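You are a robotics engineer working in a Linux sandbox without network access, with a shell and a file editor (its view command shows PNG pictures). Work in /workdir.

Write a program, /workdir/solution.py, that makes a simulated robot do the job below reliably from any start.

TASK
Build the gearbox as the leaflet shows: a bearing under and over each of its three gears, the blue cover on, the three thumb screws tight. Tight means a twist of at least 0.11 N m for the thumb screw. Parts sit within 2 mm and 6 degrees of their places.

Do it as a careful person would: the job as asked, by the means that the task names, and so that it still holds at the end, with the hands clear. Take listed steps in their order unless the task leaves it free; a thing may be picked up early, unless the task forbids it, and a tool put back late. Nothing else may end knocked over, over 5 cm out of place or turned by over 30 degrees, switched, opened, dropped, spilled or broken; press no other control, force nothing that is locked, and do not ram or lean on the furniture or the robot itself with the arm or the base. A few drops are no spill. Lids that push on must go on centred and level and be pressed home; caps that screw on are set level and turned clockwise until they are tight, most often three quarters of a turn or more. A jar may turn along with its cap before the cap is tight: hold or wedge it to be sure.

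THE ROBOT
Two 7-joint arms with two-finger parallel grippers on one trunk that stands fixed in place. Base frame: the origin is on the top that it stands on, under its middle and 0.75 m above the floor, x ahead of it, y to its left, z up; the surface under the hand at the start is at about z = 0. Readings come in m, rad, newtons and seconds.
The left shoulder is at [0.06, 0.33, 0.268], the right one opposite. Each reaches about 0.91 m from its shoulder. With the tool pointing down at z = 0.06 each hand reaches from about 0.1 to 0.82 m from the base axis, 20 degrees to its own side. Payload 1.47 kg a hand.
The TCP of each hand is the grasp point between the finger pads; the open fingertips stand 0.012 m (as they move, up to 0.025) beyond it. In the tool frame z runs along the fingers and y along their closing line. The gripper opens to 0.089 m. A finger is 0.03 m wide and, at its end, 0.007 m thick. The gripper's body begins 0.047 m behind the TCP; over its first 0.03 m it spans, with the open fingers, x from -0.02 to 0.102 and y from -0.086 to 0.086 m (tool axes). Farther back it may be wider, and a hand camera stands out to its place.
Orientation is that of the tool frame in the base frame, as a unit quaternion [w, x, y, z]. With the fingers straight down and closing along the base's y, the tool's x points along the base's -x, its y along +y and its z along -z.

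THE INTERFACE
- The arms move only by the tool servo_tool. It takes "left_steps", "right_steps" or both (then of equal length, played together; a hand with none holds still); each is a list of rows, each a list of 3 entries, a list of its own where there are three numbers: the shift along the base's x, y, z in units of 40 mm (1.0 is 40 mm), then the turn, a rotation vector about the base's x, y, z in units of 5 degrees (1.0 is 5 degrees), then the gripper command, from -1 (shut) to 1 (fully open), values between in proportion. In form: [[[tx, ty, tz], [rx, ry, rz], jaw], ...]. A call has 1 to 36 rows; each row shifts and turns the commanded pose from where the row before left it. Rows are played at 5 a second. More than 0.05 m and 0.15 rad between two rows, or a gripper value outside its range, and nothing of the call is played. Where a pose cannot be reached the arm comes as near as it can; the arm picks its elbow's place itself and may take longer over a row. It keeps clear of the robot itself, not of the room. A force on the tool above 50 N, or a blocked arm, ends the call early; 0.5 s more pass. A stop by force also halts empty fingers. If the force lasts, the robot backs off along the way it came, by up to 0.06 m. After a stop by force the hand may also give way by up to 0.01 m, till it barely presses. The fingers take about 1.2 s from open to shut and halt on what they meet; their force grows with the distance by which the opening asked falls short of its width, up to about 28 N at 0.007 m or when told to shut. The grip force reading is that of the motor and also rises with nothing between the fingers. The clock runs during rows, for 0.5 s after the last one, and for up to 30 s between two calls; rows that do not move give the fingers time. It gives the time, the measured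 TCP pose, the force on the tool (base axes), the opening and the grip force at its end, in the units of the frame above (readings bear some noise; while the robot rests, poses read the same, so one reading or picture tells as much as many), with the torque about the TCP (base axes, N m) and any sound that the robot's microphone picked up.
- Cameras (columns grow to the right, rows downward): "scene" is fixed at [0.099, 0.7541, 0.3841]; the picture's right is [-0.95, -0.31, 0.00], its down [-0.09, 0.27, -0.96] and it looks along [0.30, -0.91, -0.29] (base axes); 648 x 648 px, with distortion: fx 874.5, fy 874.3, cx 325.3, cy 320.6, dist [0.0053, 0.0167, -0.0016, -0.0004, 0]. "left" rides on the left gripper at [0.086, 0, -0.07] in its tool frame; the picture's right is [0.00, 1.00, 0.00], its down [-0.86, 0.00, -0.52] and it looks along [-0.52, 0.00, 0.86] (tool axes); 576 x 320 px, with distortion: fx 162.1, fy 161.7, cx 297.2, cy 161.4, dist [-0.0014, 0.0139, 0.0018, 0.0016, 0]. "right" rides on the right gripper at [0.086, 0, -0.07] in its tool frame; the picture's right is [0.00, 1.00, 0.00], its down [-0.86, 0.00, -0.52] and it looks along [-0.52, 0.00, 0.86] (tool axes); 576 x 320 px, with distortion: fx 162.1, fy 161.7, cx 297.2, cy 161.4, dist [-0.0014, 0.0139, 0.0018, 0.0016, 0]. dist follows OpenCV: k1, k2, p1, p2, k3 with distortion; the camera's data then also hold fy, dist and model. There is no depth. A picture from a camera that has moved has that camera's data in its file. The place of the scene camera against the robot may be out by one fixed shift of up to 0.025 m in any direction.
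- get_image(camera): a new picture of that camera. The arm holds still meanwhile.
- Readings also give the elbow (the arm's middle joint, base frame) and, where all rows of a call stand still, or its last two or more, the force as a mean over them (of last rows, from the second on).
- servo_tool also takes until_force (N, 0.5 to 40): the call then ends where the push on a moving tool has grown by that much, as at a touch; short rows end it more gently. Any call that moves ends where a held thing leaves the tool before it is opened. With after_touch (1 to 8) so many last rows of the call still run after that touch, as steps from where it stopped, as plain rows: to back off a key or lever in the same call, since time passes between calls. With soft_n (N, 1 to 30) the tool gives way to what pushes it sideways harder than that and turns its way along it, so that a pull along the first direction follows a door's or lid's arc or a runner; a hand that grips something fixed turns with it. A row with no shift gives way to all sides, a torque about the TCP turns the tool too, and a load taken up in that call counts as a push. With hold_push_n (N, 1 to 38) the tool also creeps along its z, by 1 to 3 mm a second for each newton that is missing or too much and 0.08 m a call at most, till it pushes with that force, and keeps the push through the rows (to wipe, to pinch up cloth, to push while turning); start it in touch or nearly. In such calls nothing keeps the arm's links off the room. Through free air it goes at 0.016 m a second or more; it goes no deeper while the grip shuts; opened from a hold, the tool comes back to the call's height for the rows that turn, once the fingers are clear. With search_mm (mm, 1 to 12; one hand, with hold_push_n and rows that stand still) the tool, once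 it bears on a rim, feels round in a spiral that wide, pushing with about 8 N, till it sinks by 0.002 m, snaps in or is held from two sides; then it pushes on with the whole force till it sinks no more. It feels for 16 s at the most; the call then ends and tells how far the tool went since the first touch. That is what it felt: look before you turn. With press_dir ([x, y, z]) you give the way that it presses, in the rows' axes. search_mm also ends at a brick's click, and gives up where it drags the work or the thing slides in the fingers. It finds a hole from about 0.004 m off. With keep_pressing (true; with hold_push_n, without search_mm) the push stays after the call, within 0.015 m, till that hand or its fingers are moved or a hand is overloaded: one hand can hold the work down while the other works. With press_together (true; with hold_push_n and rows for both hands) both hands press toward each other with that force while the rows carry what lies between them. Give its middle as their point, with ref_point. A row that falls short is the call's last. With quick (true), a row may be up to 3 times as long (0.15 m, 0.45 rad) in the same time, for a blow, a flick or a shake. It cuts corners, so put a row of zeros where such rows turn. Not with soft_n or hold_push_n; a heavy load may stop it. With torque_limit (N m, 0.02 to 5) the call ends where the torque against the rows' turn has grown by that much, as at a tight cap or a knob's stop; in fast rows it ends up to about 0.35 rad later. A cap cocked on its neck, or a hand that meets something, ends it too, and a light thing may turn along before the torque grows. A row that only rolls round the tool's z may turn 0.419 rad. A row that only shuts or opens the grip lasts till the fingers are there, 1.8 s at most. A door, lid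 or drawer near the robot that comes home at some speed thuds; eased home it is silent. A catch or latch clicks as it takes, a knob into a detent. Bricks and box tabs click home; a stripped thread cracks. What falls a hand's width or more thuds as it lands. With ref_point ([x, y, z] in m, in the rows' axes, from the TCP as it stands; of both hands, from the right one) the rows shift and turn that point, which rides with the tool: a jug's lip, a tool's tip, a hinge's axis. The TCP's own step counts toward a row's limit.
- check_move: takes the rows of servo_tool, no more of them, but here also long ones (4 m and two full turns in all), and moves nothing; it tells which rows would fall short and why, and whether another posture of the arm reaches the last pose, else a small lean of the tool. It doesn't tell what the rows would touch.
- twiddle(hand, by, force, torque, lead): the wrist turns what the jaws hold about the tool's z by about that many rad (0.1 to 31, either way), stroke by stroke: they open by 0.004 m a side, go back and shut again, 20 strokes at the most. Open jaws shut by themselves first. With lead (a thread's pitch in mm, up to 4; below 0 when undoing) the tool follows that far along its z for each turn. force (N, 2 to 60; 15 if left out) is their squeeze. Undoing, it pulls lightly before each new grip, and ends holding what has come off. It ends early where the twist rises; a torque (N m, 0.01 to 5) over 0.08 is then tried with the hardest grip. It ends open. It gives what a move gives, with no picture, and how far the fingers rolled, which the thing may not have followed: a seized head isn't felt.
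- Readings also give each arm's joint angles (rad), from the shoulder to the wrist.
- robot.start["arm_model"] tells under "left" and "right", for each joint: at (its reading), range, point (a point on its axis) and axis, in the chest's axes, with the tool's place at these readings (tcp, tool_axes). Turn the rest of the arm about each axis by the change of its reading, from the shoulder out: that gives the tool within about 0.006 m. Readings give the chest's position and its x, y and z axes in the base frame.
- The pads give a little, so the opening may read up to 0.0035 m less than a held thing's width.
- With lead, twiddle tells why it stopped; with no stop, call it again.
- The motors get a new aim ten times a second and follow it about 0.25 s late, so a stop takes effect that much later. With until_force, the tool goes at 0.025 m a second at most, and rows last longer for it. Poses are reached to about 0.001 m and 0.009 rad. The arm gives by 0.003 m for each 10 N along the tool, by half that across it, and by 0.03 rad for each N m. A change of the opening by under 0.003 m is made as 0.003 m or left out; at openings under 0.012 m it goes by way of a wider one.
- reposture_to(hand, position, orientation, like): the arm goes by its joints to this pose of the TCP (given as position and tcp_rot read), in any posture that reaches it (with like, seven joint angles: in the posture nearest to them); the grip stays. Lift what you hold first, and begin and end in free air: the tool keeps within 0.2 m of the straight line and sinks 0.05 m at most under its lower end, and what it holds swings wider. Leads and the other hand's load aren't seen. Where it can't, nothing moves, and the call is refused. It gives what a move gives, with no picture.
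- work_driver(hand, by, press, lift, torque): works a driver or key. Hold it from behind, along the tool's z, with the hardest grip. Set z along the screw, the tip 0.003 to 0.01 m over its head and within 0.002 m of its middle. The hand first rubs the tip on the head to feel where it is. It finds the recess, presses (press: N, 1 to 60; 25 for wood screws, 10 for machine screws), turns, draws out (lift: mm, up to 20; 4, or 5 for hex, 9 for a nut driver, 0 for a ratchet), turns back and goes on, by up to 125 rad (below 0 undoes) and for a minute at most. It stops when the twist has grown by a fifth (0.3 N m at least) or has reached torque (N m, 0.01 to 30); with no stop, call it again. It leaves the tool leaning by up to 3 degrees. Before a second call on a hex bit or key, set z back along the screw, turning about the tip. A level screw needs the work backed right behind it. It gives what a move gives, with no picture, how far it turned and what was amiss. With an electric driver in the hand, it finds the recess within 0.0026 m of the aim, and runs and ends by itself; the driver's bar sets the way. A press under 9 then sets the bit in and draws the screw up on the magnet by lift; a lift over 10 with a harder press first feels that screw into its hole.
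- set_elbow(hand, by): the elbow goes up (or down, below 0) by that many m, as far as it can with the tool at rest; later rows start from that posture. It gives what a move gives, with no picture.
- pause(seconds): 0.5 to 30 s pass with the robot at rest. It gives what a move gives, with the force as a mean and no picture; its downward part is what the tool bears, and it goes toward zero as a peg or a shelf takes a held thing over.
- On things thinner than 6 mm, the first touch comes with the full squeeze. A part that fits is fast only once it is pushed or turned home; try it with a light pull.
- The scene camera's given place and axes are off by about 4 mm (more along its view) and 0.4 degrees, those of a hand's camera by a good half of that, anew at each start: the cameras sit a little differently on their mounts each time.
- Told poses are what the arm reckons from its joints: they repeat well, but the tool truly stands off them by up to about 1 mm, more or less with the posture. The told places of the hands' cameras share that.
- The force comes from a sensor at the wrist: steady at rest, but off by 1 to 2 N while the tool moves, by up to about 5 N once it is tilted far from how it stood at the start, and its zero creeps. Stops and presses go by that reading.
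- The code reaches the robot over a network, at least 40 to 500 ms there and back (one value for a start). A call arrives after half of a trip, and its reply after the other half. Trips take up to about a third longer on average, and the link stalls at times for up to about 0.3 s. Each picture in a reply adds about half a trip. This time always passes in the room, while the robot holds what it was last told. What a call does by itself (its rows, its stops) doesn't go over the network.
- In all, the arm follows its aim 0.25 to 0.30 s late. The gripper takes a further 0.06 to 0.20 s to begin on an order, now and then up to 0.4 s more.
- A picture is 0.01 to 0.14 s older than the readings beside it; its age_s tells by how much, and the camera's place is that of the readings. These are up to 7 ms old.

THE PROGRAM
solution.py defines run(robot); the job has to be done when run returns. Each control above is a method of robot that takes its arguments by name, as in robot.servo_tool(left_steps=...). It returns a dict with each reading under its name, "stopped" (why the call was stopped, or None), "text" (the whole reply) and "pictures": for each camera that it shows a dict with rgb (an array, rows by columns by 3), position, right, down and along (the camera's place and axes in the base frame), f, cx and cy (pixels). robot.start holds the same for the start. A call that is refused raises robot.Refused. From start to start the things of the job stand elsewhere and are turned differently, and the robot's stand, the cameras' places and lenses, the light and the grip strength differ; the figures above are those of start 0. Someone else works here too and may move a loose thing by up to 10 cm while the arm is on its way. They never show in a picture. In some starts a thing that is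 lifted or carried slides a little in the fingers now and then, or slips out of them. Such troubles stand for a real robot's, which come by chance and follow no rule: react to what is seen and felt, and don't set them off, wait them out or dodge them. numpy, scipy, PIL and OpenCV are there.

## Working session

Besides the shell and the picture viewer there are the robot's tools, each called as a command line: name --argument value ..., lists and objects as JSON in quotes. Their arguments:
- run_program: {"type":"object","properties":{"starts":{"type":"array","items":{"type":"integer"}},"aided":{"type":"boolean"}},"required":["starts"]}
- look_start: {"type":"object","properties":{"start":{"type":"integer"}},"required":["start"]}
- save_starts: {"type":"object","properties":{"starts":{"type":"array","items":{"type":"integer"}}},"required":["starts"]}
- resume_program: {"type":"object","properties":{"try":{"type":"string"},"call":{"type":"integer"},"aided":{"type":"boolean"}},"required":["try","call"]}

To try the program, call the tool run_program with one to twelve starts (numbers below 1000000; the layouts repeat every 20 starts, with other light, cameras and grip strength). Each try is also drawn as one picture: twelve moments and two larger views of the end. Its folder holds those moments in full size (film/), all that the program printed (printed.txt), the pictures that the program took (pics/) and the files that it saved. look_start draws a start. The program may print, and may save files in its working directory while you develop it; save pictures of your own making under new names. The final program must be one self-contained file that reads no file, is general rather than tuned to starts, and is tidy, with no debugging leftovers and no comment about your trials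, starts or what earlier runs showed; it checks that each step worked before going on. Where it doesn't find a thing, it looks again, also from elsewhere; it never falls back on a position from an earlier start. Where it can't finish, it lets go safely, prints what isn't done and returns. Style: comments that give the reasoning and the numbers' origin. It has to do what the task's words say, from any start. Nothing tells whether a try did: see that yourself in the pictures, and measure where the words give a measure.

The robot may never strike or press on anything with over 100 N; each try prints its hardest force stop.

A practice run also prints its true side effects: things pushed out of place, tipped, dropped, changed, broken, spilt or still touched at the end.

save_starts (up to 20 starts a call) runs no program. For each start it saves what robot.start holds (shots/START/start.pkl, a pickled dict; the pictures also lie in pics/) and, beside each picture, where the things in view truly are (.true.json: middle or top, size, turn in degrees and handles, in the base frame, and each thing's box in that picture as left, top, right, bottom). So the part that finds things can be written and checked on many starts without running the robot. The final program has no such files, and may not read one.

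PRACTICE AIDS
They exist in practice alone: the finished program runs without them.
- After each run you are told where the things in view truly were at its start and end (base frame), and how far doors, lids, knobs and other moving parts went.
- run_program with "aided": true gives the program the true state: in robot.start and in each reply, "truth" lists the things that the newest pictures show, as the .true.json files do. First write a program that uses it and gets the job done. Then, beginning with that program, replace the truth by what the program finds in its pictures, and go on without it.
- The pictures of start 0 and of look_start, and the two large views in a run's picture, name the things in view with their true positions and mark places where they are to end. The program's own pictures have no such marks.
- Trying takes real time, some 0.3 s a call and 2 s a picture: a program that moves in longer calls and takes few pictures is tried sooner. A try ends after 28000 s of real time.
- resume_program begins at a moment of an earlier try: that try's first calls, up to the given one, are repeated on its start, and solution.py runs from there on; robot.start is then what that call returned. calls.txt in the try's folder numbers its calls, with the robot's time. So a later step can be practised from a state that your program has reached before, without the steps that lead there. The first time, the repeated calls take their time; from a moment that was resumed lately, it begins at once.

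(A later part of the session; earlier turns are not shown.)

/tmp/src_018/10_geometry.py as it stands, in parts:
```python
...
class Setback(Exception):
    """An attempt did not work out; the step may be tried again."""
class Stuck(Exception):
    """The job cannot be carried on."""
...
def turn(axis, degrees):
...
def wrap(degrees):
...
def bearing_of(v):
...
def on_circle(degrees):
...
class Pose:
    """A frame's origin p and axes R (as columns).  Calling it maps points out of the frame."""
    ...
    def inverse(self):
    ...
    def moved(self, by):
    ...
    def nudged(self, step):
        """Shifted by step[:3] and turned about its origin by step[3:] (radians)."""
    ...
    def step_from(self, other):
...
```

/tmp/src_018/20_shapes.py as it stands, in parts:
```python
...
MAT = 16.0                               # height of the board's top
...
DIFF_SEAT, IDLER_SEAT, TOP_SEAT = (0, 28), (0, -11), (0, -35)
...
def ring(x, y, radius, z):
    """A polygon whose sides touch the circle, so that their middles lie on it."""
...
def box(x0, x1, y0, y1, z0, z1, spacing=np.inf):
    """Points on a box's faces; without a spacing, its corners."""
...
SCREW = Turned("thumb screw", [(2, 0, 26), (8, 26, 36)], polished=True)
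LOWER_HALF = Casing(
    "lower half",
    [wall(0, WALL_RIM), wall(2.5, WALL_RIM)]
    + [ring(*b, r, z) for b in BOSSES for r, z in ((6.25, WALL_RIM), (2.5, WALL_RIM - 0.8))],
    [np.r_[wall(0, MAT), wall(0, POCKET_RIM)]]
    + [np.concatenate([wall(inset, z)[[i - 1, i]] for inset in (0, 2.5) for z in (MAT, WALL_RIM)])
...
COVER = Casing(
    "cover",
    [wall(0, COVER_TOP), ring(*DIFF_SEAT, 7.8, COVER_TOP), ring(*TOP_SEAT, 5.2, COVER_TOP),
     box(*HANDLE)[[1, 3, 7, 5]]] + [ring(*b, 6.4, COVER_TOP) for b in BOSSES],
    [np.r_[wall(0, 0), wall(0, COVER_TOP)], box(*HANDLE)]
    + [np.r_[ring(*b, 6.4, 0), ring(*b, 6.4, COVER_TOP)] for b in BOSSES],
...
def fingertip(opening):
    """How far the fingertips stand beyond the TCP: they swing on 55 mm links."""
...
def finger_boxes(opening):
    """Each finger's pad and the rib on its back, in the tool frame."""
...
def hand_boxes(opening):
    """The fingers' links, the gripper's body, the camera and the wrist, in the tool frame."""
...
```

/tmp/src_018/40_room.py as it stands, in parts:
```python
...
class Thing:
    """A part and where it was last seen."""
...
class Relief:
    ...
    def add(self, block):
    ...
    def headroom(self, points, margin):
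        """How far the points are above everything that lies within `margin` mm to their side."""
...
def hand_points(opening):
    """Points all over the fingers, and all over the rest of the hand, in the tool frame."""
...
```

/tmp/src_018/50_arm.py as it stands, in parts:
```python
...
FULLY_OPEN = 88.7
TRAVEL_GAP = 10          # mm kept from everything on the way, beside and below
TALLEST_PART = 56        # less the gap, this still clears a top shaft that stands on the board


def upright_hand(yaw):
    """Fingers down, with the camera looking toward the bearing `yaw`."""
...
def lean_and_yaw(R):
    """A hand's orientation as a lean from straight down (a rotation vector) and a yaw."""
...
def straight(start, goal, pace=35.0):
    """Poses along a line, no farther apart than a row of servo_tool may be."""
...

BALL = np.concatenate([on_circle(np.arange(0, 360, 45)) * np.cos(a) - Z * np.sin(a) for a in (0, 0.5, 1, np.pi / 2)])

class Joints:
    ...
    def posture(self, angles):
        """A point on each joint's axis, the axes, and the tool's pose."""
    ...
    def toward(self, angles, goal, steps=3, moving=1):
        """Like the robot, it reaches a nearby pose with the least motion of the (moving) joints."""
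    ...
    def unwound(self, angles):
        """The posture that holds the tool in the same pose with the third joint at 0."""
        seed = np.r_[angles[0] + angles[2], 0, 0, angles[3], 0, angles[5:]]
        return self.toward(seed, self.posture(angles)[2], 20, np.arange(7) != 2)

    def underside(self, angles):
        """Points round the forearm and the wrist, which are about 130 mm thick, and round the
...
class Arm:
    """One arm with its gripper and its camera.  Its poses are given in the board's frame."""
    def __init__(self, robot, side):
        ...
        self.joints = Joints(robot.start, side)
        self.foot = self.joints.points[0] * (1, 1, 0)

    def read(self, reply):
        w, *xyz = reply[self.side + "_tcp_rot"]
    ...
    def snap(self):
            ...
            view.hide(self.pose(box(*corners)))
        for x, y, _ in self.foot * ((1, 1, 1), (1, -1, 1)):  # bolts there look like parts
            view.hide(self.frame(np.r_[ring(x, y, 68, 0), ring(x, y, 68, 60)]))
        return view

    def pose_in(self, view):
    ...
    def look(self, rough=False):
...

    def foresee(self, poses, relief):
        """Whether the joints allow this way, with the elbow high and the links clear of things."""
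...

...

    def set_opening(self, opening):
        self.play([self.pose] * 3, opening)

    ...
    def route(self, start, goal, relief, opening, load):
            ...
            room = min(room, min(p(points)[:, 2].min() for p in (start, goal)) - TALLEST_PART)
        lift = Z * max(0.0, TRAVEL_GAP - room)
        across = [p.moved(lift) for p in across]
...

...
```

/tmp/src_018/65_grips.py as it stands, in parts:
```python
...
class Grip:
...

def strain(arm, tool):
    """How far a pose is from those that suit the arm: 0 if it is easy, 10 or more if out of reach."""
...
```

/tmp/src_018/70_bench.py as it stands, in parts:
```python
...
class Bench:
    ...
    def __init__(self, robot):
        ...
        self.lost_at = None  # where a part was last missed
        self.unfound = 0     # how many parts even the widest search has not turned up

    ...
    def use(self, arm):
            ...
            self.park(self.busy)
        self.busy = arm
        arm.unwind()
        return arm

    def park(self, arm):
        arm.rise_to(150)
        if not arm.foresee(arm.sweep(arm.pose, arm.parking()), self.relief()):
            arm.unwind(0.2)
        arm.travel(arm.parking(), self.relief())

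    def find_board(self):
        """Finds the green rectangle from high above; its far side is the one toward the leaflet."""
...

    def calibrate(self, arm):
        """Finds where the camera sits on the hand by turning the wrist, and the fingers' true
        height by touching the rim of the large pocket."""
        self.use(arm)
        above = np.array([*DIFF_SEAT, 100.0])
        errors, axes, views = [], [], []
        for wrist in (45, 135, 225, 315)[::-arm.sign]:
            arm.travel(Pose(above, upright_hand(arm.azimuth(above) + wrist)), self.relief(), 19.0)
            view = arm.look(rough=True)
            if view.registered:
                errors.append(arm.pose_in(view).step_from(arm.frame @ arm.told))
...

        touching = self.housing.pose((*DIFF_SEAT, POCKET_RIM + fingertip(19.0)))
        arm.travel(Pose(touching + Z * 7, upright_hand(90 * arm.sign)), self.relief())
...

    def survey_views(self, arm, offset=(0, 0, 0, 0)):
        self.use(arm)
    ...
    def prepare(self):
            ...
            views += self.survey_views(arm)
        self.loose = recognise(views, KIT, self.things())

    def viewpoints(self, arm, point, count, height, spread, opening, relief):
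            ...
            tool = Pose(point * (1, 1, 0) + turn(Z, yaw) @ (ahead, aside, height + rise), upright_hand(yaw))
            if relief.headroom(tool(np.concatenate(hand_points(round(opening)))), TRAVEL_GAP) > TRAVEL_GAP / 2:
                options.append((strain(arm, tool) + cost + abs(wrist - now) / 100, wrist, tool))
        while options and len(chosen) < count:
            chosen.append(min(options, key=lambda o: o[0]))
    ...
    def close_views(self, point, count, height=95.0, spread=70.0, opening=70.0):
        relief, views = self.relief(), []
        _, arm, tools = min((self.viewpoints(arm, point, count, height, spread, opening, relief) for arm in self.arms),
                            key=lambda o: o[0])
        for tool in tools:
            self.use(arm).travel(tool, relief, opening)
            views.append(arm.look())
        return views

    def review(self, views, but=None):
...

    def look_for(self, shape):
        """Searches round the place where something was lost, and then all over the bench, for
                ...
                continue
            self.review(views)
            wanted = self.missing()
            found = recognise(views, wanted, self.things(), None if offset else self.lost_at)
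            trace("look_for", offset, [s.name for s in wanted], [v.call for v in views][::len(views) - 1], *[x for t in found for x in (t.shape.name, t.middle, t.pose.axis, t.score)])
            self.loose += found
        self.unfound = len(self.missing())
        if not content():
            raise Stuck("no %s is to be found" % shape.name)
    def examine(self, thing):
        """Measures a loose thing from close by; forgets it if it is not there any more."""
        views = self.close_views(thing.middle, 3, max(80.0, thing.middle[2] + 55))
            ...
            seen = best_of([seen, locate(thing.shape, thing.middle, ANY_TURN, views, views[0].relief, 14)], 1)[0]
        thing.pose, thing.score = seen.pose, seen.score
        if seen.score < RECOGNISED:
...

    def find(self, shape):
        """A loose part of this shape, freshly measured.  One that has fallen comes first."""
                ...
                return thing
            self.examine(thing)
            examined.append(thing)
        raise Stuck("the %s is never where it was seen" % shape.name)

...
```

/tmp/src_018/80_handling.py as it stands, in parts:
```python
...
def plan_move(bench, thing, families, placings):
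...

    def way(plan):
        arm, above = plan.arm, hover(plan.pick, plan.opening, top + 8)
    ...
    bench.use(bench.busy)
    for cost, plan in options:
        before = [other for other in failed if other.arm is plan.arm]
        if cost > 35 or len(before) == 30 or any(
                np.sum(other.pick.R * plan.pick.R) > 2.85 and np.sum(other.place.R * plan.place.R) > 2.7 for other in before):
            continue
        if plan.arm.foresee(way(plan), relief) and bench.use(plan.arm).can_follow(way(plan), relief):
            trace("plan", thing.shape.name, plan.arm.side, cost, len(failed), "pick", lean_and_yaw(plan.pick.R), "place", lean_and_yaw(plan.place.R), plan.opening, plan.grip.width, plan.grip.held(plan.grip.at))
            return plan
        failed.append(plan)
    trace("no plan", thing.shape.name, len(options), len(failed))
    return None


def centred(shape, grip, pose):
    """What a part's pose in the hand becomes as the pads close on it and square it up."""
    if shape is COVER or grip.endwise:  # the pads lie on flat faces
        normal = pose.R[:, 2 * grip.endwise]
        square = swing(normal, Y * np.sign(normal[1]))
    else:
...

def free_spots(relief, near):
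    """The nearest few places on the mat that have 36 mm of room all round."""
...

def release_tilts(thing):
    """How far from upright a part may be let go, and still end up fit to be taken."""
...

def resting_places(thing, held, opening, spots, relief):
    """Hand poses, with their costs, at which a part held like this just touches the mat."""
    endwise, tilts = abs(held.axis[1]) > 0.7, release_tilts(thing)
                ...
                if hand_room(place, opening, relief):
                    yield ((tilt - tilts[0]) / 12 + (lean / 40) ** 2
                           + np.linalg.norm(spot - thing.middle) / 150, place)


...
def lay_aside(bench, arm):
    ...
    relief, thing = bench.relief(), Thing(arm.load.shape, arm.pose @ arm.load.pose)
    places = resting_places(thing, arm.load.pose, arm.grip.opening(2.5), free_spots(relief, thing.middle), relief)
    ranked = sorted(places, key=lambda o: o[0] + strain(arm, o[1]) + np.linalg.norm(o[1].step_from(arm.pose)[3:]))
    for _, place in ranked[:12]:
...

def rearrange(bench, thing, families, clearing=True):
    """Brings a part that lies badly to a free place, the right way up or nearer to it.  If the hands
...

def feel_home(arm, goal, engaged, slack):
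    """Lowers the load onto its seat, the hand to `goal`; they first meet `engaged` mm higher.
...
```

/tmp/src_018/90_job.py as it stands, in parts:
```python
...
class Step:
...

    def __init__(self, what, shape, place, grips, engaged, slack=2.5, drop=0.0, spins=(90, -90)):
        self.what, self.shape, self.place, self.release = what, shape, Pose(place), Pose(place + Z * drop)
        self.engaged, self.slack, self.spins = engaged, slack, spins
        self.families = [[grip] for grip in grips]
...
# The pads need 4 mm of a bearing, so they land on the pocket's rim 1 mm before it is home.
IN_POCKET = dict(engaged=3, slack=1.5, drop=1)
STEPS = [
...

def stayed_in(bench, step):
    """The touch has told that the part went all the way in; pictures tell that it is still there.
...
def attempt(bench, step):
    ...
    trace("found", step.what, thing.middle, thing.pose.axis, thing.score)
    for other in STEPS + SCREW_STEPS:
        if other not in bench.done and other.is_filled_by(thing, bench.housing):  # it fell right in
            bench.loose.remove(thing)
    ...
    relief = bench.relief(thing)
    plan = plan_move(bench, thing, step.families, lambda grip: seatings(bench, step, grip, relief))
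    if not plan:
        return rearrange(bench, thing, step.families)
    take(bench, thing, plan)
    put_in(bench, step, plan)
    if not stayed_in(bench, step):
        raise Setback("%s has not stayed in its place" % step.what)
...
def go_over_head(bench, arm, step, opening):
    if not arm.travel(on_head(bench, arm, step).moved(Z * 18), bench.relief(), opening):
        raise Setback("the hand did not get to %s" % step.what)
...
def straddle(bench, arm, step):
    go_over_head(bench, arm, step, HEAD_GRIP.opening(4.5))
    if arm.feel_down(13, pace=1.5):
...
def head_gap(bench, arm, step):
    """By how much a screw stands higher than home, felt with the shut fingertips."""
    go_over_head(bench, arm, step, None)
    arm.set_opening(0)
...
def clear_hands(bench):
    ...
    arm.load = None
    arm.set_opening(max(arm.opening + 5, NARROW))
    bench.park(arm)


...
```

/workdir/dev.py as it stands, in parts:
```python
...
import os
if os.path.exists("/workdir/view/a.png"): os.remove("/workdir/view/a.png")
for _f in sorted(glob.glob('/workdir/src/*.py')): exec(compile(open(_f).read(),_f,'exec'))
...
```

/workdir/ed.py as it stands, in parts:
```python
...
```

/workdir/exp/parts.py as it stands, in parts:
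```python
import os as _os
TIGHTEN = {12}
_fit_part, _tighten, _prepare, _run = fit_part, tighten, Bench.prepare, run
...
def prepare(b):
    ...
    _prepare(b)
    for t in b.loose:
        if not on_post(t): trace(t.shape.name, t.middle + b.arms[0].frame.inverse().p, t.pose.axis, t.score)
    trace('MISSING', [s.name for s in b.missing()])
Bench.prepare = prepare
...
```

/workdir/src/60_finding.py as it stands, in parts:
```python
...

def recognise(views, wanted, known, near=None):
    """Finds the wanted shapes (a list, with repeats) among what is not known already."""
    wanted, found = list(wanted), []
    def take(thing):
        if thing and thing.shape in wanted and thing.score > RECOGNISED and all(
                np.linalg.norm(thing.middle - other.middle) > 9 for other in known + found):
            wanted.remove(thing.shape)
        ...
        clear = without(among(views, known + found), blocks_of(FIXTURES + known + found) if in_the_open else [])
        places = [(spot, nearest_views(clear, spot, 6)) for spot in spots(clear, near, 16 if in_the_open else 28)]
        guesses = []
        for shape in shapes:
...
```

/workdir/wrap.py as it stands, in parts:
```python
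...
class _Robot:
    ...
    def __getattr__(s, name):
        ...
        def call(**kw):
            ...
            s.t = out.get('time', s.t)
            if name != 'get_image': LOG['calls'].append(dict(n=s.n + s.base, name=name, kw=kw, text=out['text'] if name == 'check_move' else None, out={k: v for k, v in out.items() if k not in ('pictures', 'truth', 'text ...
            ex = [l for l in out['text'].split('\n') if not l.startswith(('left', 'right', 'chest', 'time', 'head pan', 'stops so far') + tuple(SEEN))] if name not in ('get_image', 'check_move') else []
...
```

```bash
cd /workdir; cat > /tmp/e4.py <<'EOF'
import sys; sys.path.insert(0,'/workdir')
from ed import *
p='src/50_arm.py'
sub(p,'''TALLEST_PART = 56        # less the gap, this still clears a top shaft that stands on the board
''','''TALLEST_PART = 56        # less the gap, this still clears a top shaft that stands on the board
ALL_BUT_THIRD = np.arange(7) != 2
''',
'self.posture(angles)[2], 20, np.arange(7) != 2)','self.posture(angles)[2], 20, ALL_BUT_THIRD)',
'''        for x, y, _ in self.foot * ((1, 1, 1), (1, -1, 1)):  # bolts there look like parts
            view.hide(self.frame(np.r_[ring(x, y, 68, 0), ring(x, y, 68, 60)]))
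''','''        for (x, y, _), radius in zip(self.columns, (68, 68, 90)):  # bolts there look like parts
            view.hide(self.frame(np.r_[ring(x, y, radius, 0), ring(x, y, radius, 60)]))
''',
'''        self.foot = self.joints.points[0] * (1, 1, 0)
''','''        self.foot = self.joints.points[0] * (1, 1, 0)
        self.columns = self.foot * np.array([(1, 1, 1), (1, -1, 1), (0, 0, 0)])  # both feet and the trunk
''',
between(p,'    def foresee(self, poses, relief):','    def set_opening(self, opening):'),
'''    def foresee(self, poses, relief, angles):
        """Whether the joints allow this way, with the elbow high and the links clear of things."""
        base = self.frame.inverse()
        for pose in poses:
            before, angles = angles, self.joints.toward(angles, base @ pose)
            spare = np.minimum(angles - self.joints.range[:, 0], self.joints.range[:, 1] - angles)
            if (np.any((spare < 0.06) & (abs(angles) > abs(before))) or abs(angles - before).max() > 0.45
                    or self.joints.posture(angles)[0][3, 2] < 370
                    or relief.headroom(self.frame(self.joints.underside(angles)), TRAVEL_GAP) < TRAVEL_GAP):
                return False
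        return True

    def can_follow(self, poses, relief):
        """Also asks the robot, which knows its own body; it takes 36 rows, so they are thinned out."""
        rows = self.rows(poses[::-1][::len(poses) // 36 + 1][::-1], self.asked)
        return (self.foresee(poses, relief, self.angles)
                and "fall short" not in self.robot.check_move(**{self.side + "_steps": rows})["text"])

    def posture_at(self, goal):
        """The joint angles with which the arm, unwound, would hold the hand in this pose."""
        angles, base = self.joints.unwound(self.angles), self.frame.inverse()
        for pose in self.sweep(self.pose, goal):
            angles = self.joints.toward(angles, base @ pose, moving=ALL_BUT_THIRD)
        return angles

    def unwind(self):
        """With the upper arm near upright the first and third joints drift apart as the arm swings,
        until the elbow stands out to the side or a joint meets its limit.  This takes that back."""
        if abs(self.angles[2]) > 0.3 and aloft(self.pose).p[2] < self.pose.p[2] + 10:
            *xyz, w = Rotation.from_matrix(self.told.R).as_quat().tolist()
            try:
                self.read(self.robot.reposture_to(hand=self.side, position=(self.told.p / 1000).tolist(),
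                                                  orientation=[w, *xyz], like=self.joints.unwound(self.angles).tolist()))
            except self.robot.Refused:
                self.read(self.robot.set_elbow(hand=self.side, by=0.2))

    def go_aloft(self, goal, relief, opening=None):
        """Brings the empty hand high over a pose, and unwinds the arm every few rows on the way."""
        if aloft(self.pose).p[2] > self.pose.p[2] + 3:
            self.play(straight(self.pose, aloft(self.pose), 25.0))
        self.unwind()
        way = self.route(self.pose, aloft(goal), relief, FULLY_OPEN, None)
        for i in range(0, len(way), 12):
            stopped = self.play(way[i:i + 12], opening)
            self.unwind()
            if stopped or np.linalg.norm(way[i:i + 12][-1].p - self.pose.p) > 12:
                return False
        return True

    def reach(self, goal, relief, opening):
        """Brings the empty hand to a pose if the arm can follow; gives whether it got there."""
        if abs(self.angles[2]) > 0.6 or abs(wrap(self.azimuth(goal.p) - self.azimuth(self.pose.p))) > 30:
            self.go_aloft(goal, relief, opening)
        return (self.can_follow(self.route(self.pose, goal, relief, max(opening, self.opening), None), relief)
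                and self.travel(goal, relief, opening))

''',
'lift = Z * max(0.0, TRAVEL_GAP - room)','lift = Z * np.clip(TRAVEL_GAP - room, 0, 200)',
'''BALL = np''','''def aloft(pose):
    """The pose raised until the hand may sink by 50 mm, as in a change of posture, and touch nothing."""
    return pose.moved(Z * max(0.0, 125 - pose(np.concatenate(hand_points(0)))[:, 2].min()))


BALL = np''')

p='src/65_grips.py'
sub(p,between(p,'def strain(arm, tool):',None),'''HAND_HULL = np.concatenate([box(*b, spacing=45) for b in finger_boxes(40) + hand_boxes(40)[4:7]])


def strain(arm, tool):
    """How far a pose is from those that suit the arm: 0 if it is easy, 7 or more at its limits."""
    tool = arm.frame.inverse() @ tool
    wrist = tool(-Z * 247) * (1, 1, 0)  # the wrist's bend lies 247 mm behind the TCP
    reach, from_other, _ = np.linalg.norm(wrist - arm.columns, axis=1)
    twist = abs(wrap(lean_and_yaw(tool.R)[1] - bearing_of(wrist - arm.foot) - 180))
    # The robot holds the wrist 175 mm off the other arm's foot, and the hand 80 mm off either
    # foot and 95 mm off the trunk.
    room = min(from_other - 175, np.min(np.linalg.norm(tool(HAND_HULL)[:, None] * (1, 1, 0) - arm.columns, axis=2) - (80, 80, 95)))
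    return ((max(0, 280 - reach) / 30) ** 2 + (max(0, reach - 560) / 52) ** 2 + (max(0, twist - 110) / 22) ** 2
            + (max(0, 25 - room) / 9) ** 2)
''')

p='src/70_bench.py'
sub(p,between(p,'        self.busy = arm\n        arm.unwind()','    def find_board(self):'),'''        self.busy = arm
        return arm

    def park(self, arm):
        if not any(arm.go_aloft(arm.parking(), self.relief()) for _ in range(3)):
            raise Stuck("the %s arm does not get out of the way" % arm.side)

''',
between(p,'    def calibrate(self, arm):','        touching = self.housing'),'''    def calibrate_camera(self, arm):
        """Finds where the camera sits on the hand by turning the wrist; gives the pictures."""
        for height in (100.0, 120.0, 85.0):
            above, errors, axes, views = np.array([*DIFF_SEAT, height]), [], [], []
            for wrist in (45, 135, 225, 315)[::-arm.sign]:
                arm.error = np.zeros(6)
                arm.reach(Pose(above, upright_hand(arm.azimuth(above) + wrist)), self.relief(), 19.0)
                view = arm.look(rough=True)
                if view.registered:
                    errors.append(arm.pose_in(view).step_from(arm.frame @ arm.told))
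                    axes.append(np.kron(np.eye(2), arm.pose.R))
                    views.append(view)
            arm.error = np.zeros(6)
            if len(views) > 2:
                # What turns along with the wrist is the mount's error; the rest is that of the board's place.
                J = np.vstack([np.hstack([np.eye(6), a[:, [0, 1, 3, 4]]]) for a in axes])
                solution = np.linalg.lstsq(J, np.concatenate(errors), rcond=None)[0]
                trace("calibration", solution, abs(J @ solution - np.concatenate(errors)).max())
                if abs(J @ solution - np.concatenate(errors)).max() < 2:  # no picture is a grid square out
                    common, offset = np.split(solution, [6])
                    arm.mount = Pose().nudged(np.insert(offset, [2, 4], (-common[2], 0))) @ arm.mount
                    arm.frame = (arm.frame @ arm.told).nudged(common * (1, 1, 0, 0, 0, 1)) @ arm.told.inverse()
                    return views
        raise Stuck("the %s camera does not make out the mat's grid" % arm.side)

    def calibrate(self, arm):
        """Calibrates the camera, finds the lower half, and then the fingers' true height by
        touching the rim of its large pocket."""
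        views = self.calibrate_camera(self.use(arm))
        self.housing.pose = fit(LOWER_HALF, self.housing.pose, views, (1.5, 1.5, 0), (0, 0, 1.5))
        if agreement(LOWER_HALF, self.housing.pose, views) < RECOGNISED:
            raise Stuck("the lower half is not between its pegs")
''',
'''        self.use(arm)
        views = []
        for station in SURVEY:
            arm.travel(arm.station(*np.add(station, offset)), self.relief(), NARROW)
            views.append(arm.look())
        return views
''','''        return self.pictures(arm, [arm.station(*np.add(station, offset)) for station in SURVEY], NARROW)
''',
'''    def survey_views(self''','''    def pictures(self, arm, tools, opening):
        relief = self.relief()
        return [arm.look() for tool in tools if self.use(arm).reach(tool, relief, opening)]

    def survey_views(self''',
'''        relief, views = self.relief(), []
        _, arm, tools = min((self.viewpoints(arm, point, count, height, spread, opening, relief) for arm in self.arms),
                            key=lambda o: o[0])
        for tool in tools:
            self.use(arm).travel(tool, relief, opening)
            views.append(arm.look())
        return views
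''','''        relief, views = self.relief(), []
        offers = [self.viewpoints(arm, point, count, height, spread, opening, relief) for arm in self.arms]
        for _, arm, tools in sorted(offers, key=lambda o: o[0]):
            if len(views) < 2:
                views += self.pictures(arm, tools, opening)
        return views
''',
'''            if relief.headroom(tool(np.concatenate(hand_points(round(opening)))), TRAVEL_GAP) > TRAVEL_GAP / 2:
                options.append((strain(arm, tool) + cost + abs(wrist - now) / 100, wrist, tool))
''','''            effort = strain(arm, tool)
            if effort < 12 and relief.headroom(tool(np.concatenate(hand_points(round(opening)))), TRAVEL_GAP) > 5:
                options.append((effort + cost + abs(wrist - now) / 100, wrist, tool))
''',
"[v.call for v in views][::len(views) - 1]","[v.call for v in views][::max(len(views) - 1, 1)]")

p='src/80_handling.py'
sub(p,between(p,'    def way(plan):','def centred('),'''    for cost, plan in options:
        arm, before = plan.arm, [other for other in failed if other.arm is plan.arm]
        if cost > 35 or len(before) == 30 or any(
                np.sum(other.pick.R * plan.pick.R) > 2.85 and np.sum(other.place.R * plan.place.R) > 2.7 for other in before):
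            continue
        above, load = hover(plan.pick, plan.opening, top + 8), Thing(thing.shape, plan.pick.inverse() @ plan.pose)
        way = (straight(aloft(above), above) + straight(above, plan.pick)
               + arm.route(plan.pick, plan.place, relief, plan.opening, load))
        if (arm.foresee(way, relief, arm.posture_at(aloft(above)))
                and bench.use(arm).go_aloft(above, bench.relief(), plan.opening) and arm.can_follow(way, relief)):
            trace("plan", thing.shape.name, plan.arm.side, cost, len(failed), "pick", lean_and_yaw(plan.pick.R), "place", lean_and_yaw(plan.place.R), plan.opening, plan.grip.width, plan.grip.held(plan.grip.at))
            return plan
        failed.append(plan)
    trace("no plan", thing.shape.name, len(options), len(failed))
    return None


''',
between(p,'def free_spots(relief, near):','def release_tilts('),'''def free_spots(relief, near, count, spent=()):
    """The nearest few places on the mat that have 36 mm of room all round, away from the spent ones."""
    cells = np.array(list(itertools.product(range(-100, 101, 20), range(-220, 221, 20), [MAT])))
    around = np.concatenate([on_circle(np.arange(0, 360, 10)) * r for r in (0, 8, 16, 24, 32)])
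    found = []
    for cell in sorted(cells[relief.headroom(cells[:, None] + around, 4) > -0.5], key=lambda c: np.linalg.norm(c - near)):
        if all(np.linalg.norm(cell - other) > 90 for other in found) and all(np.linalg.norm(cell - other) > 35 for other in spent):
            found.append(cell)
    return found[:count]


''',
'''def resting_places(thing, held, opening, spots, relief):
    """Hand poses, with their costs, at which a part held like this just touches the mat."""''',
'''def resting_places(thing, held, opening, spots, relief, outlook):
    """Hand poses, with their costs, at which a part held like this just touches the mat.
    outlook(x, y, heading) is the cost of going on from there."""''',
'''                    yield ((tilt - tilts[0]) / 12 + (lean / 40) ** 2
                           + np.linalg.norm(spot - thing.middle) / 150, place)
''','''                    heading = round(bearing_of(place.R @ held.axis) / 30) * 30 * (thing.shape is SCREW)
                    yield ((tilt - tilts[0]) / 12 + (lean / 40) ** 2 + np.linalg.norm(spot - thing.middle) / 150
                           + outlook(spot[0], spot[1], heading), place)
''',
'''    places = resting_places(thing, arm.load.pose, arm.grip.opening(2.5), free_spots(relief, thing.middle), relief)
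''','''    spots = free_spots(relief, thing.middle, 3)
    places = resting_places(thing, arm.load.pose, arm.grip.opening(2.5), spots, relief, lambda *_: 0)
''',
between(p,'def rearrange(','def feel_home('),'''def rearrange(bench, thing, families, placings):
    """Brings a part that lies badly to a free place, the right way up or nearer to it, and so that
    it is then easy to bring to one of the placings.  Gives whether the hands could get at it."""
    shape, relief = thing.shape, bench.relief(thing)
    spots = free_spots(relief, thing.middle, 5, bench.spent[-4:])

    @functools.lru_cache(None)
    def outlook(x, y, heading):
        R = turn(Z, heading) @ turn(Y, 90 * (shape is SCREW))
        pose = Pose((x, y, MAT - ((shape.skin - shape.middle) @ R[2]).min()), R) @ Pose(-shape.middle)
        ways = ways_to_move(bench, Thing(shape, pose), families, placings, relief)
        return 0.7 * min([15] + [cost for cost, _ in ways])

    plan = plan_move(bench, thing, families + any_grips(shape),
                     lambda grip: resting_places(thing, grip.held, grip.opening(2.5), spots, relief, outlook))
    if plan:
        take(bench, thing, plan)
        bench.spent.append(min(spots, key=lambda spot: np.linalg.norm(spot - plan.place.p)))
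        set_down(bench, plan.arm, plan.place)
    return bool(plan)


def make_room(bench, thing):
    """Clears away a part that lies close by one that the hands cannot get at."""
    for other in sorted(bench.loose, key=lambda other: np.linalg.norm(other.middle - thing.middle)):
        if other is not thing and np.linalg.norm(other.middle - thing.middle) < (100 if other.shape is COVER else 50):
            bench.examine(other)
            if other not in bench.loose or rearrange(bench, other, [], None):
                return
    raise Setback("the hands cannot get at the %s" % thing.shape.name)


''','if cost > 35 or','if cost > 45 or')
sub('src/70_bench.py','''        self.unfound = 0 ''','''        self.spent = []      # free places that have been used, not to try the same one over and over
        self.unfound = 0 ''')

p='src/90_job.py'
sub(p,'''    plan = plan_move(bench, thing, step.families, lambda grip: seatings(bench, step, grip, relief))
    if not plan:
        return rearrange(bench, thing, step.families)
''','''    placings = functools.lru_cache(None)(lambda grip: list(seatings(bench, step, grip, relief)))
    plan = plan_move(bench, thing, step.families, placings)
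    if not plan:
        return rearrange(bench, thing, step.families, placings) or make_room(bench, thing)
''',
'''def stayed_in(bench, step):''','''def pressed_home(bench, step):
    """A bearing that is cocked in its pocket looks much like one that is home.  The fingertips
    press on both sides of its bore, which levels it, and feel how high it stands."""
    if not step.in_pocket:
        return True
    arm, top = bench.busy, bench.housing.pose(step.place(Z * step.shape.length))
    tool = Pose(top + Z * fingertip(NARROW), upright_hand(lean_and_yaw(arm.pose.R)[1]))
    if not arm.travel(tool.moved(Z * 14), bench.relief(), NARROW):
        raise Setback("the hand did not get to %s" % step.what)
    if not arm.feel_down(9, pace=2.5):
        arm.feel_down(8)
    arm.press_down(8)
    gap = arm.pose.p[2] - tool.p[2]
    trace("pressed", gap, arm.reply[arm.side + "_force"])
    arm.shift(Z * 20)
    return abs(gap) < 1.2


def stayed_in(bench, step):''',
'''other.is_filled_by(thing, bench.housing):  # it fell right in''','''other.is_filled_by(thing, bench.housing) and pressed_home(bench, other):''',
'''    for other in STEPS + SCREW_STEPS:
        if other not in''','''    for other in STEPS + SCREW_STEPS:  # it may have fallen right in
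        if other not in''',
'    if not stayed_in(bench, step):','    if not (pressed_home(bench, step) and stayed_in(bench, step)):',
'drop=0.0, spins=(90, -90)):','drop=0.0, spins=(90, -90), in_pocket=False):',
'self.engaged, self.slack, self.spins = engaged, slack, spins','self.engaged, self.slack, self.spins, self.in_pocket = engaged, slack, spins, in_pocket',
'IN_POCKET = dict(engaged=3, slack=1.5, drop=1)','IN_POCKET = dict(engaged=3, slack=1.8, drop=1, in_pocket=True)',
'''    if not arm.travel(on_head(bench, arm, step).moved(Z * 18), bench.relief(), opening):''',
'''    if not arm.reach(on_head(bench, arm, step).moved(Z * 18), bench.relief(), opening):''',
'''    go_over_head(bench, arm, step, None)''','''    go_over_head(bench, arm, step, HEAD_GRIP.opening(4.5))''',
'''    arm.set_opening(max(arm.opening + 5, NARROW))
    bench.park(arm)
''','''    arm.set_opening(max(arm.opening + 5, NARROW))
    arm.go_aloft(arm.parking(), bench.relief())
''')
EOF
python3 /tmp/e4.py; grep -n "rise_to\|unwind\|foresee" src/*.py; sed -i 's/self.foot, a.foot/&/' dev.py
```

```text
src/50_arm.py:37:    """An arm's chain of joints in the base frame, to foresee where its links will be."""
src/50_arm.py:149:    def foresee(self, poses, relief, angles):
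src/50_arm.py:164:        return (self.foresee(poses, relief, self.angles)
src/50_arm.py:174:    def unwind(self):
src/50_arm.py:186:        """Brings the empty hand high over a pose, and unwinds the arm every few rows on the way."""
src/50_arm.py:189:        self.unwind()
src/50_arm.py:193:            self.unwind()
src/80_handling.py:63:        if (arm.foresee(way, relief, arm.posture_at(aloft(above)))
```

```bash
cd /workdir; cat > /tmp/e5.py <<'EOF'
import sys; sys.path.insert(0,'/workdir')
from ed import *
p='src/50_arm.py'
sub(p,between(p,'    def reach(self, goal, relief, opening):','    def set_opening'),'''    def stage(self, way, relief, opening):
        """Goes high over the start of a way, if that looks possible from there; gives whether it is."""
        high = aloft(way[0])
        way = straight(high, way[0]) + way[1:]
        return (self.foresee(way, relief, self.posture_at(high))
                and self.go_aloft(high, relief, opening) and self.can_follow(way, relief))

    def reach(self, goal, relief, opening):
        """Brings the empty hand to a pose if the arm can follow; gives whether it got there."""
        near = abs(self.angles[2]) < 0.6 and abs(wrap(self.azimuth(goal.p) - self.azimuth(self.pose.p))) < 30
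        way = self.route(self.pose, goal, relief, max(opening, self.opening), None)
        possible = near and self.can_follow(way, relief) or self.stage([goal], relief, opening)
        return possible and self.travel(goal, relief, opening)

''')
p='src/80_handling.py'
sub(p,between(p,'        way = (straight(aloft(above)','            trace("plan"'),'''        way = [above] + straight(above, plan.pick) + arm.route(plan.pick, plan.place, relief, plan.opening, load)
        if arm.suits(way, relief) and bench.use(arm).stage(way, relief, plan.opening):
''')
p='src/50_arm.py'
sub(p,between(p,'    def posture_at(self, goal):','    def unwind'),'''    def suits(self, way, relief):
        """Whether the joints would allow a way, if the arm came down to its start unwound."""
        angles, base, high = self.joints.unwound(self.angles), self.frame.inverse(), aloft(way[0])
        for pose in self.sweep(self.pose, high):
            angles = self.joints.toward(angles, base @ pose, moving=ALL_BUT_THIRD)
        return self.foresee(straight(high, way[0]) + way[1:], relief, angles)

''',between(p,'    def stage(self','    def reach'),'''    def stage(self, way, relief, opening):
        """Goes high over the start of a way; gives whether the arm can follow it from there."""
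        return (self.go_aloft(way[0], relief, opening)
                and self.can_follow(straight(self.pose, way[0]) + way[1:], relief))

''','''        possible = near and self.can_follow(way, relief) or self.stage([goal], relief, opening)
''','''        possible = (near and self.can_follow(way, relief)
                    or self.suits([goal], relief) and self.stage([goal], relief, opening))
''')

p='src/70_bench.py'
sub(p,'        self.loose = recognise(views, KIT, self.things())\n','        self.take_stock(views)\n',
between(p,'''            self.review(views)
            wanted''','        self.unfound = len(self.missing())\n        if not'),'''            self.review(views)
            self.take_stock(views, None if offset else self.lost_at)
''',
'''    def look_for(self, shape):''','''    def take_stock(self, views, near=None):
        """Adds the missing parts that the pictures show; faint ones, if a closer look bears them out."""
        mistaken = []
        for _ in range(3):
            wanted = self.missing()
            found = recognise(views, wanted, self.things(), mistaken, near)
            trace("stock", near, len(wanted), [v.call for v in views][::max(len(views) - 1, 1)], *[x for t in found if not on_post(t) for x in ("\\n     ", t.shape.name, t.middle, t.pose.axis, t.score)])
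            self.loose += found
            wrong = [thing for thing in found if thing.score < 0.53 and not self.examine(thing)]
            mistaken += wrong
            if not wrong:
                return

    def look_for(self, shape):''',
between(p,'        thing.pose, thing.score = seen.pose, seen.score','    def find(self, shape):'),'''        trace("examined", thing.shape.name, seen.middle, seen.pose.axis, seen.score, "moved", np.linalg.norm(seen.middle - thing.middle), [v.call for v in views])
        if seen.score < RECOGNISED:
            self.loose.remove(thing)
            return False
        thing.pose, thing.score = seen.pose, seen.score
        return True

''',
'''            self.examine(thing)
            examined.append(thing)
''','''            if self.examine(thing):
                examined.append(thing)
            else:
                self.lost_at = thing.middle
''',
'"""Measures a loose thing from close by; forgets it if it is not there any more."""','"""Measures a loose thing from close by, or forgets it; gives whether it is there."""')
sub('src/80_handling.py','''            bench.examine(other)
            if other not in bench.loose or rearrange(bench, other, [], None):''','''            if not bench.examine(other) or rearrange(bench, other, [], None):''')
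p='src/60_finding.py'
sub(p,'def recognise(views, wanted, known, near=None):','def recognise(views, wanted, known, mistaken, near):',
'''"""Finds the wanted shapes (a list, with repeats) among what is not known already."""''','''"""Finds the wanted shapes (a list, with repeats) among what is not known already, nor known
    to be a mistake; with `near`, only round that place."""''',
'for other in known + found):','for other in known + mistaken + found):',
'''        places = [(spot, nearest_views(clear, spot, 6)) for spot in spots(clear, near, 16 if in_the_open else 28)]
''','''        places = spots(clear, near, 16 if in_the_open else 28)
        if least == RECOGNISED and not in_the_open:  # what lies on a known thing may not stand out from it
            places += spots(views, near, 30)
        places = [(spot, nearest_views(clear, spot, 6)) for spot in places]
''')
sub('wrap.py',"            if name != 'get_image': LOG","            if 'truth' in out and name == 'get_image': LOG.setdefault('truth', {})[s.n + s.base] = out['truth']\n            if name != 'get_image': LOG")
sub('exp/parts.py','''    for t in b.loose:
        if not on_post(t): trace(t.shape.name, t.middle + b.arms[0].frame.inverse().p, t.pose.axis, t.score)
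''','','TIGHTEN = {12}','TIGHTEN = None')
EOF
python3 /tmp/e5.py
cat > exp/drop.py <<'EOF'
import zlib as _z
_rng = np.random.default_rng(_z.crc32(_os.getcwd().encode()))
P_DROP = 0.25
_play, _take = Arm.play, take
_armed = [False]
def take(b, thing, plan):
    _take(b, thing, plan); _armed[0] = _rng.random() < P_DROP
def play(arm, poses, opening=None, **kw):
    if _armed[0] and arm.load and not kw and len(poses) > 4:
        _armed[0] = False
        i = _rng.integers(1, min(len(poses), 34))
        rows = arm.rows(poses[:i + 2], 0)
        for r in rows[i - 1:]: r[2] = float(np.clip(2 * (arm.gripped + 6) / FULLY_OPEN - 1, -1, 1))
        arm.read(arm.robot.servo_tool(**{arm.side + "_steps": rows}))
        trace('INJECT', arm.load.shape.name, poses[i].p, i, len(poses))
        return _play(arm, [arm.pose] * 5, 0)
    return _play(arm, poses, opening, **kw)
Arm.play = play
TIGHTEN = set()
EOF
cat exp/parts.py exp/drop.py > exp/both.py; ./build.sh exp/both.py
cat > /tmp/pl.py <<'EOF'
exec(open("/workdir/dev.py").read())
LOG=dict(notes=[])
Arm.stage=lambda *a:True
take=lambda *a:None; set_down=lambda b,arm,place:print('   set down',place.p)
for run,k in (('018_start5',13),('018_start6',11),('017_start7',6),('017_start0',0),('017_start0',10),('017_start8',12)):
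    b=bench_at(run,k); step=ALL[k]
    for thing in [t for t in b.loose if t.shape is step.shape][:3 if k>10 else 1]:
        print(run,k,thing.middle,thing.pose.axis,'base',thing.middle+b.arms[0].frame.inverse().p)
        t0=time.time(); relief=b.relief(thing)
        placings = functools.lru_cache(None)(lambda grip: list(seatings(b, step, grip, relief)))
        plan=plan_move(b,thing,step.families,placings)
        print('  ',round(time.time()-t0,1))
        rearrange(b,thing,step.families,placings)
        print('  ',round(time.time()-t0,1),[ (round(c,1),a.side,len(t)) for c,a,t in (b.viewpoints(a,thing.middle,3,80,70,70,relief) for a in b.arms)])
EOF
python3 /tmp/pl.py
```

```text
2082 solution.py
018_start5 13 [-158.03  173.69    8.  ] [ 0.02 -1.   -0.  ] base [192.26 248.55   8.  ]
no plan thumb screw 0 0
   0.0
plan thumb screw right 34.46 1 pick [0. 0.]/1 place [0. 0.]/-60 46.0 36.0 [ 0.    0.   19.22]
   set down [-40.   100.    43.22]
   4.7 [(np.float64(4.6), 'right', 3), (np.float64(11.3), 'left', 2)]
018_start6 11 [-34.38 142.17  23.93] [-0.5   0.86  0.  ] base [315.53  67.22  23.93]
plan thumb screw right 4.1 0 pick [-26. -15.]/-60 place [-42. -43.]/135 26.0 16 [10.    0.   20.95]
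   0.3
plan thumb screw right 2.56 0 pick [0. 0.]/-60 place [0. 0.]/-30 26.0 16 [-7.    0.   19.45]
   set down [-57.32 110.    43.45]
   6.0 [(np.float64(0.5), 'right', 3), (np.float64(2.3), 'left', 3)]
018_start6 11 [-168.47  -94.47    7.94] [-0.54 -0.84  0.  ] base [ 181.45 -169.42    7.94]
no plan thumb screw 24 0
   0.2
plan thumb screw left 4.87 0 pick [-13.   8.]/58 place [-15.   0.]/90 26.0 16 [-7.    0.   20.95]
   set down [  20.   -114.34   46.05]
   6.6 [(np.float64(7.7), 'right', 3), (np.float64(0.8), 'left', 3)]
018_start6 11 [-129.04  -33.11   23.93] [ 0.2  -0.98 -0.  ] base [ 220.88 -108.06   23.93]
plan thumb screw left 3.73 0 pick [29.  6.]/101 place [-60.  -0.]/90 26.0 16 [10.    0.   20.95]
   0.3
plan thumb screw left 4.2 0 pick [0. 0.]/101 place [0. 0.]/150 14.0 4 [ 0.    0.   19.01]
   set down [ 33.07 104.    43.01]
   6.7 [(np.float64(2.2), 'right', 3), (np.float64(0.8), 'left', 3)]
017_start7 6 [-169.78  200.21    5.  ] [-0.  0. -1.] base [180.57 225.46   5.  ]
plan idler gear right 21.47 6 pick [0. 0.]/-0 place [0. 0.]/-90 37.0 27 [ 0.    0.   19.28]
   0.2
plan idler gear right 3.8 0 pick [ 4. 14.]/165 place [-2. -4.]/150 37.0 27 [12.    0.   20.78]
   set down [-51.92 106.88  45.27]
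   4.5 [(np.float64(4.3), 'right', 3), (np.float64(11.4), 'left', 3)]
017_start0 0 [ -25.04 -124.76   27.5 ] [0. 0. 1.] base [ 324.6  -199.35   27.5 ]
plan small bearing right 1.03 0 pick [0. 0.]/-105 place [0. 0.]/-90 29.0 19 [-6.    0.   20.96]
   0.1
plan small bearing right 0.86 0 pick [0. 0.]/-60 place [0. 0.]/-60 29.0 19 [-6.    0.   20.96]
   set down [ 77.   -54.8   43.96]
   3.5 [(np.float64(0.8), 'right', 3), (np.float64(2.3), 'left', 3)]
017_start0 10 [  73.09 -142.61   33.5 ] [-0.  0.  1.] base [ 422.73 -217.2    33.5 ]
plan cover right 2.54 0 pick [0. 0.]/175 place [0. 0.]/92 24.0 14 [ 0.    0.   13.42]
   0.1
plan cover right 0.27 0 pick [0. 0.]/175 place [0. 0.]/180 24.0 14 [ 0.    0.   13.42]
   set down [  84.8  -140.     61.42]
   0.5 [(np.float64(0.8), 'right', 3), (np.float64(5.1), 'left', 3)]
017_start8 12 [-17.8  255.69  23.93] [ 0.91 -0.42 -0.  ] base [332.08 330.74  23.93]
plan thumb screw left 4.31 0 pick [13. 27.]/155 place [  1. -60.]/-179 26.0 16 [10.    0.   20.95]
   0.2
plan thumb screw left 3.0 0 pick [0. 0.]/155 place [0. 0.]/150 26.0 16 [-7.    0.   19.45]
   set down [ 57.32 210.    43.45]
   5.6 [(np.float64(7.9), 'right', 3), (np.float64(1.0), 'left', 3)]
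017_start8 12 [101.63 -72.7   23.93] [0.94 0.34 0.  ] base [451.5    2.35  23.93]
plan thumb screw left 8.21 0 pick [-10.  28.]/20 place [  1. -60.]/1 26.0 16 [-10.     0.    20.95]
   0.2
plan thumb screw left 2.69 0 pick [0. 0.]/20 place [0. 0.]/90 14.0 4 [-10.     0.    19.01]
   set down [100.   -98.    43.01]
   5.8 [(np.float64(2.0), 'right', 3), (np.float64(0.8), 'left', 3)]
```

```bash
cd /workdir; cat > /tmp/e6.py <<'EOF'
import sys; sys.path.insert(0,'/workdir')
from ed import *
sub('src/65_grips.py','''            + (max(0, 25 - room) / 9) ** 2)''','''            + (max(0, 25 - room) / 9) ** 2 + OUT_OF_REACH * (room < -3 or not 190 < reach < 710))''',
'''HAND_HULL =''','''OUT_OF_REACH = 50
HAND_HULL =''','0 if it is easy, 7 or more at its limits.','0 if it is easy, about 8 at its limits.')
sub('src/80_handling.py','if cost > 45 or','if cost > OUT_OF_REACH or')
EOF
python3 /tmp/e6.py; python3 /tmp/pl.py 2>&1 | head -22;  ./build.sh exp/both.py
```

```text
018_start5 13 [-158.03  173.69    8.  ] [ 0.02 -1.   -0.  ] base [192.26 248.55   8.  ]
no plan thumb screw 0 0
   0.0
no plan thumb screw 36 0
   4.8 [(np.float64(6.1), 'right', 3), (np.float64(9.8), 'left', 2)]
018_start6 11 [-34.38 142.17  23.93] [-0.5   0.86  0.  ] base [315.53  67.22  23.93]
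plan thumb screw right 4.1 0 pick [-26. -15.]/-60 place [-42. -43.]/135 26.0 16 [10.    0.   20.95]
   0.3
plan thumb screw right 2.56 0 pick [0. 0.]/-60 place [0. 0.]/-30 26.0 16 [-7.    0.   19.45]
   set down [-57.32 110.    43.45]
   6.0 [(np.float64(0.5), 'right', 3), (np.float64(2.3), 'left', 3)]
018_start6 11 [-168.47  -94.47    7.94] [-0.54 -0.84  0.  ] base [ 181.45 -169.42    7.94]
no plan thumb screw 24 0
   0.2
plan thumb screw left 4.87 0 pick [-13.   8.]/58 place [-15.   0.]/90 26.0 16 [-7.    0.   20.95]
   set down [  20.   -114.34   46.05]
   6.8 [(np.float64(7.7), 'right', 3), (np.float64(0.8), 'left', 3)]
018_start6 11 [-129.04  -33.11   23.93] [ 0.2  -0.98 -0.  ] base [ 220.88 -108.06   23.93]
plan thumb screw left 3.73 0 pick [29.  6.]/101 place [-60.  -0.]/90 26.0 16 [10.    0.   20.95]
   0.3
plan thumb screw left 4.2 0 pick [0. 0.]/101 place [0. 0.]/150 14.0 4 [ 0.    0.   19.01]
   set down [ 33.07 104.    43.01]
2083 solution.py
```

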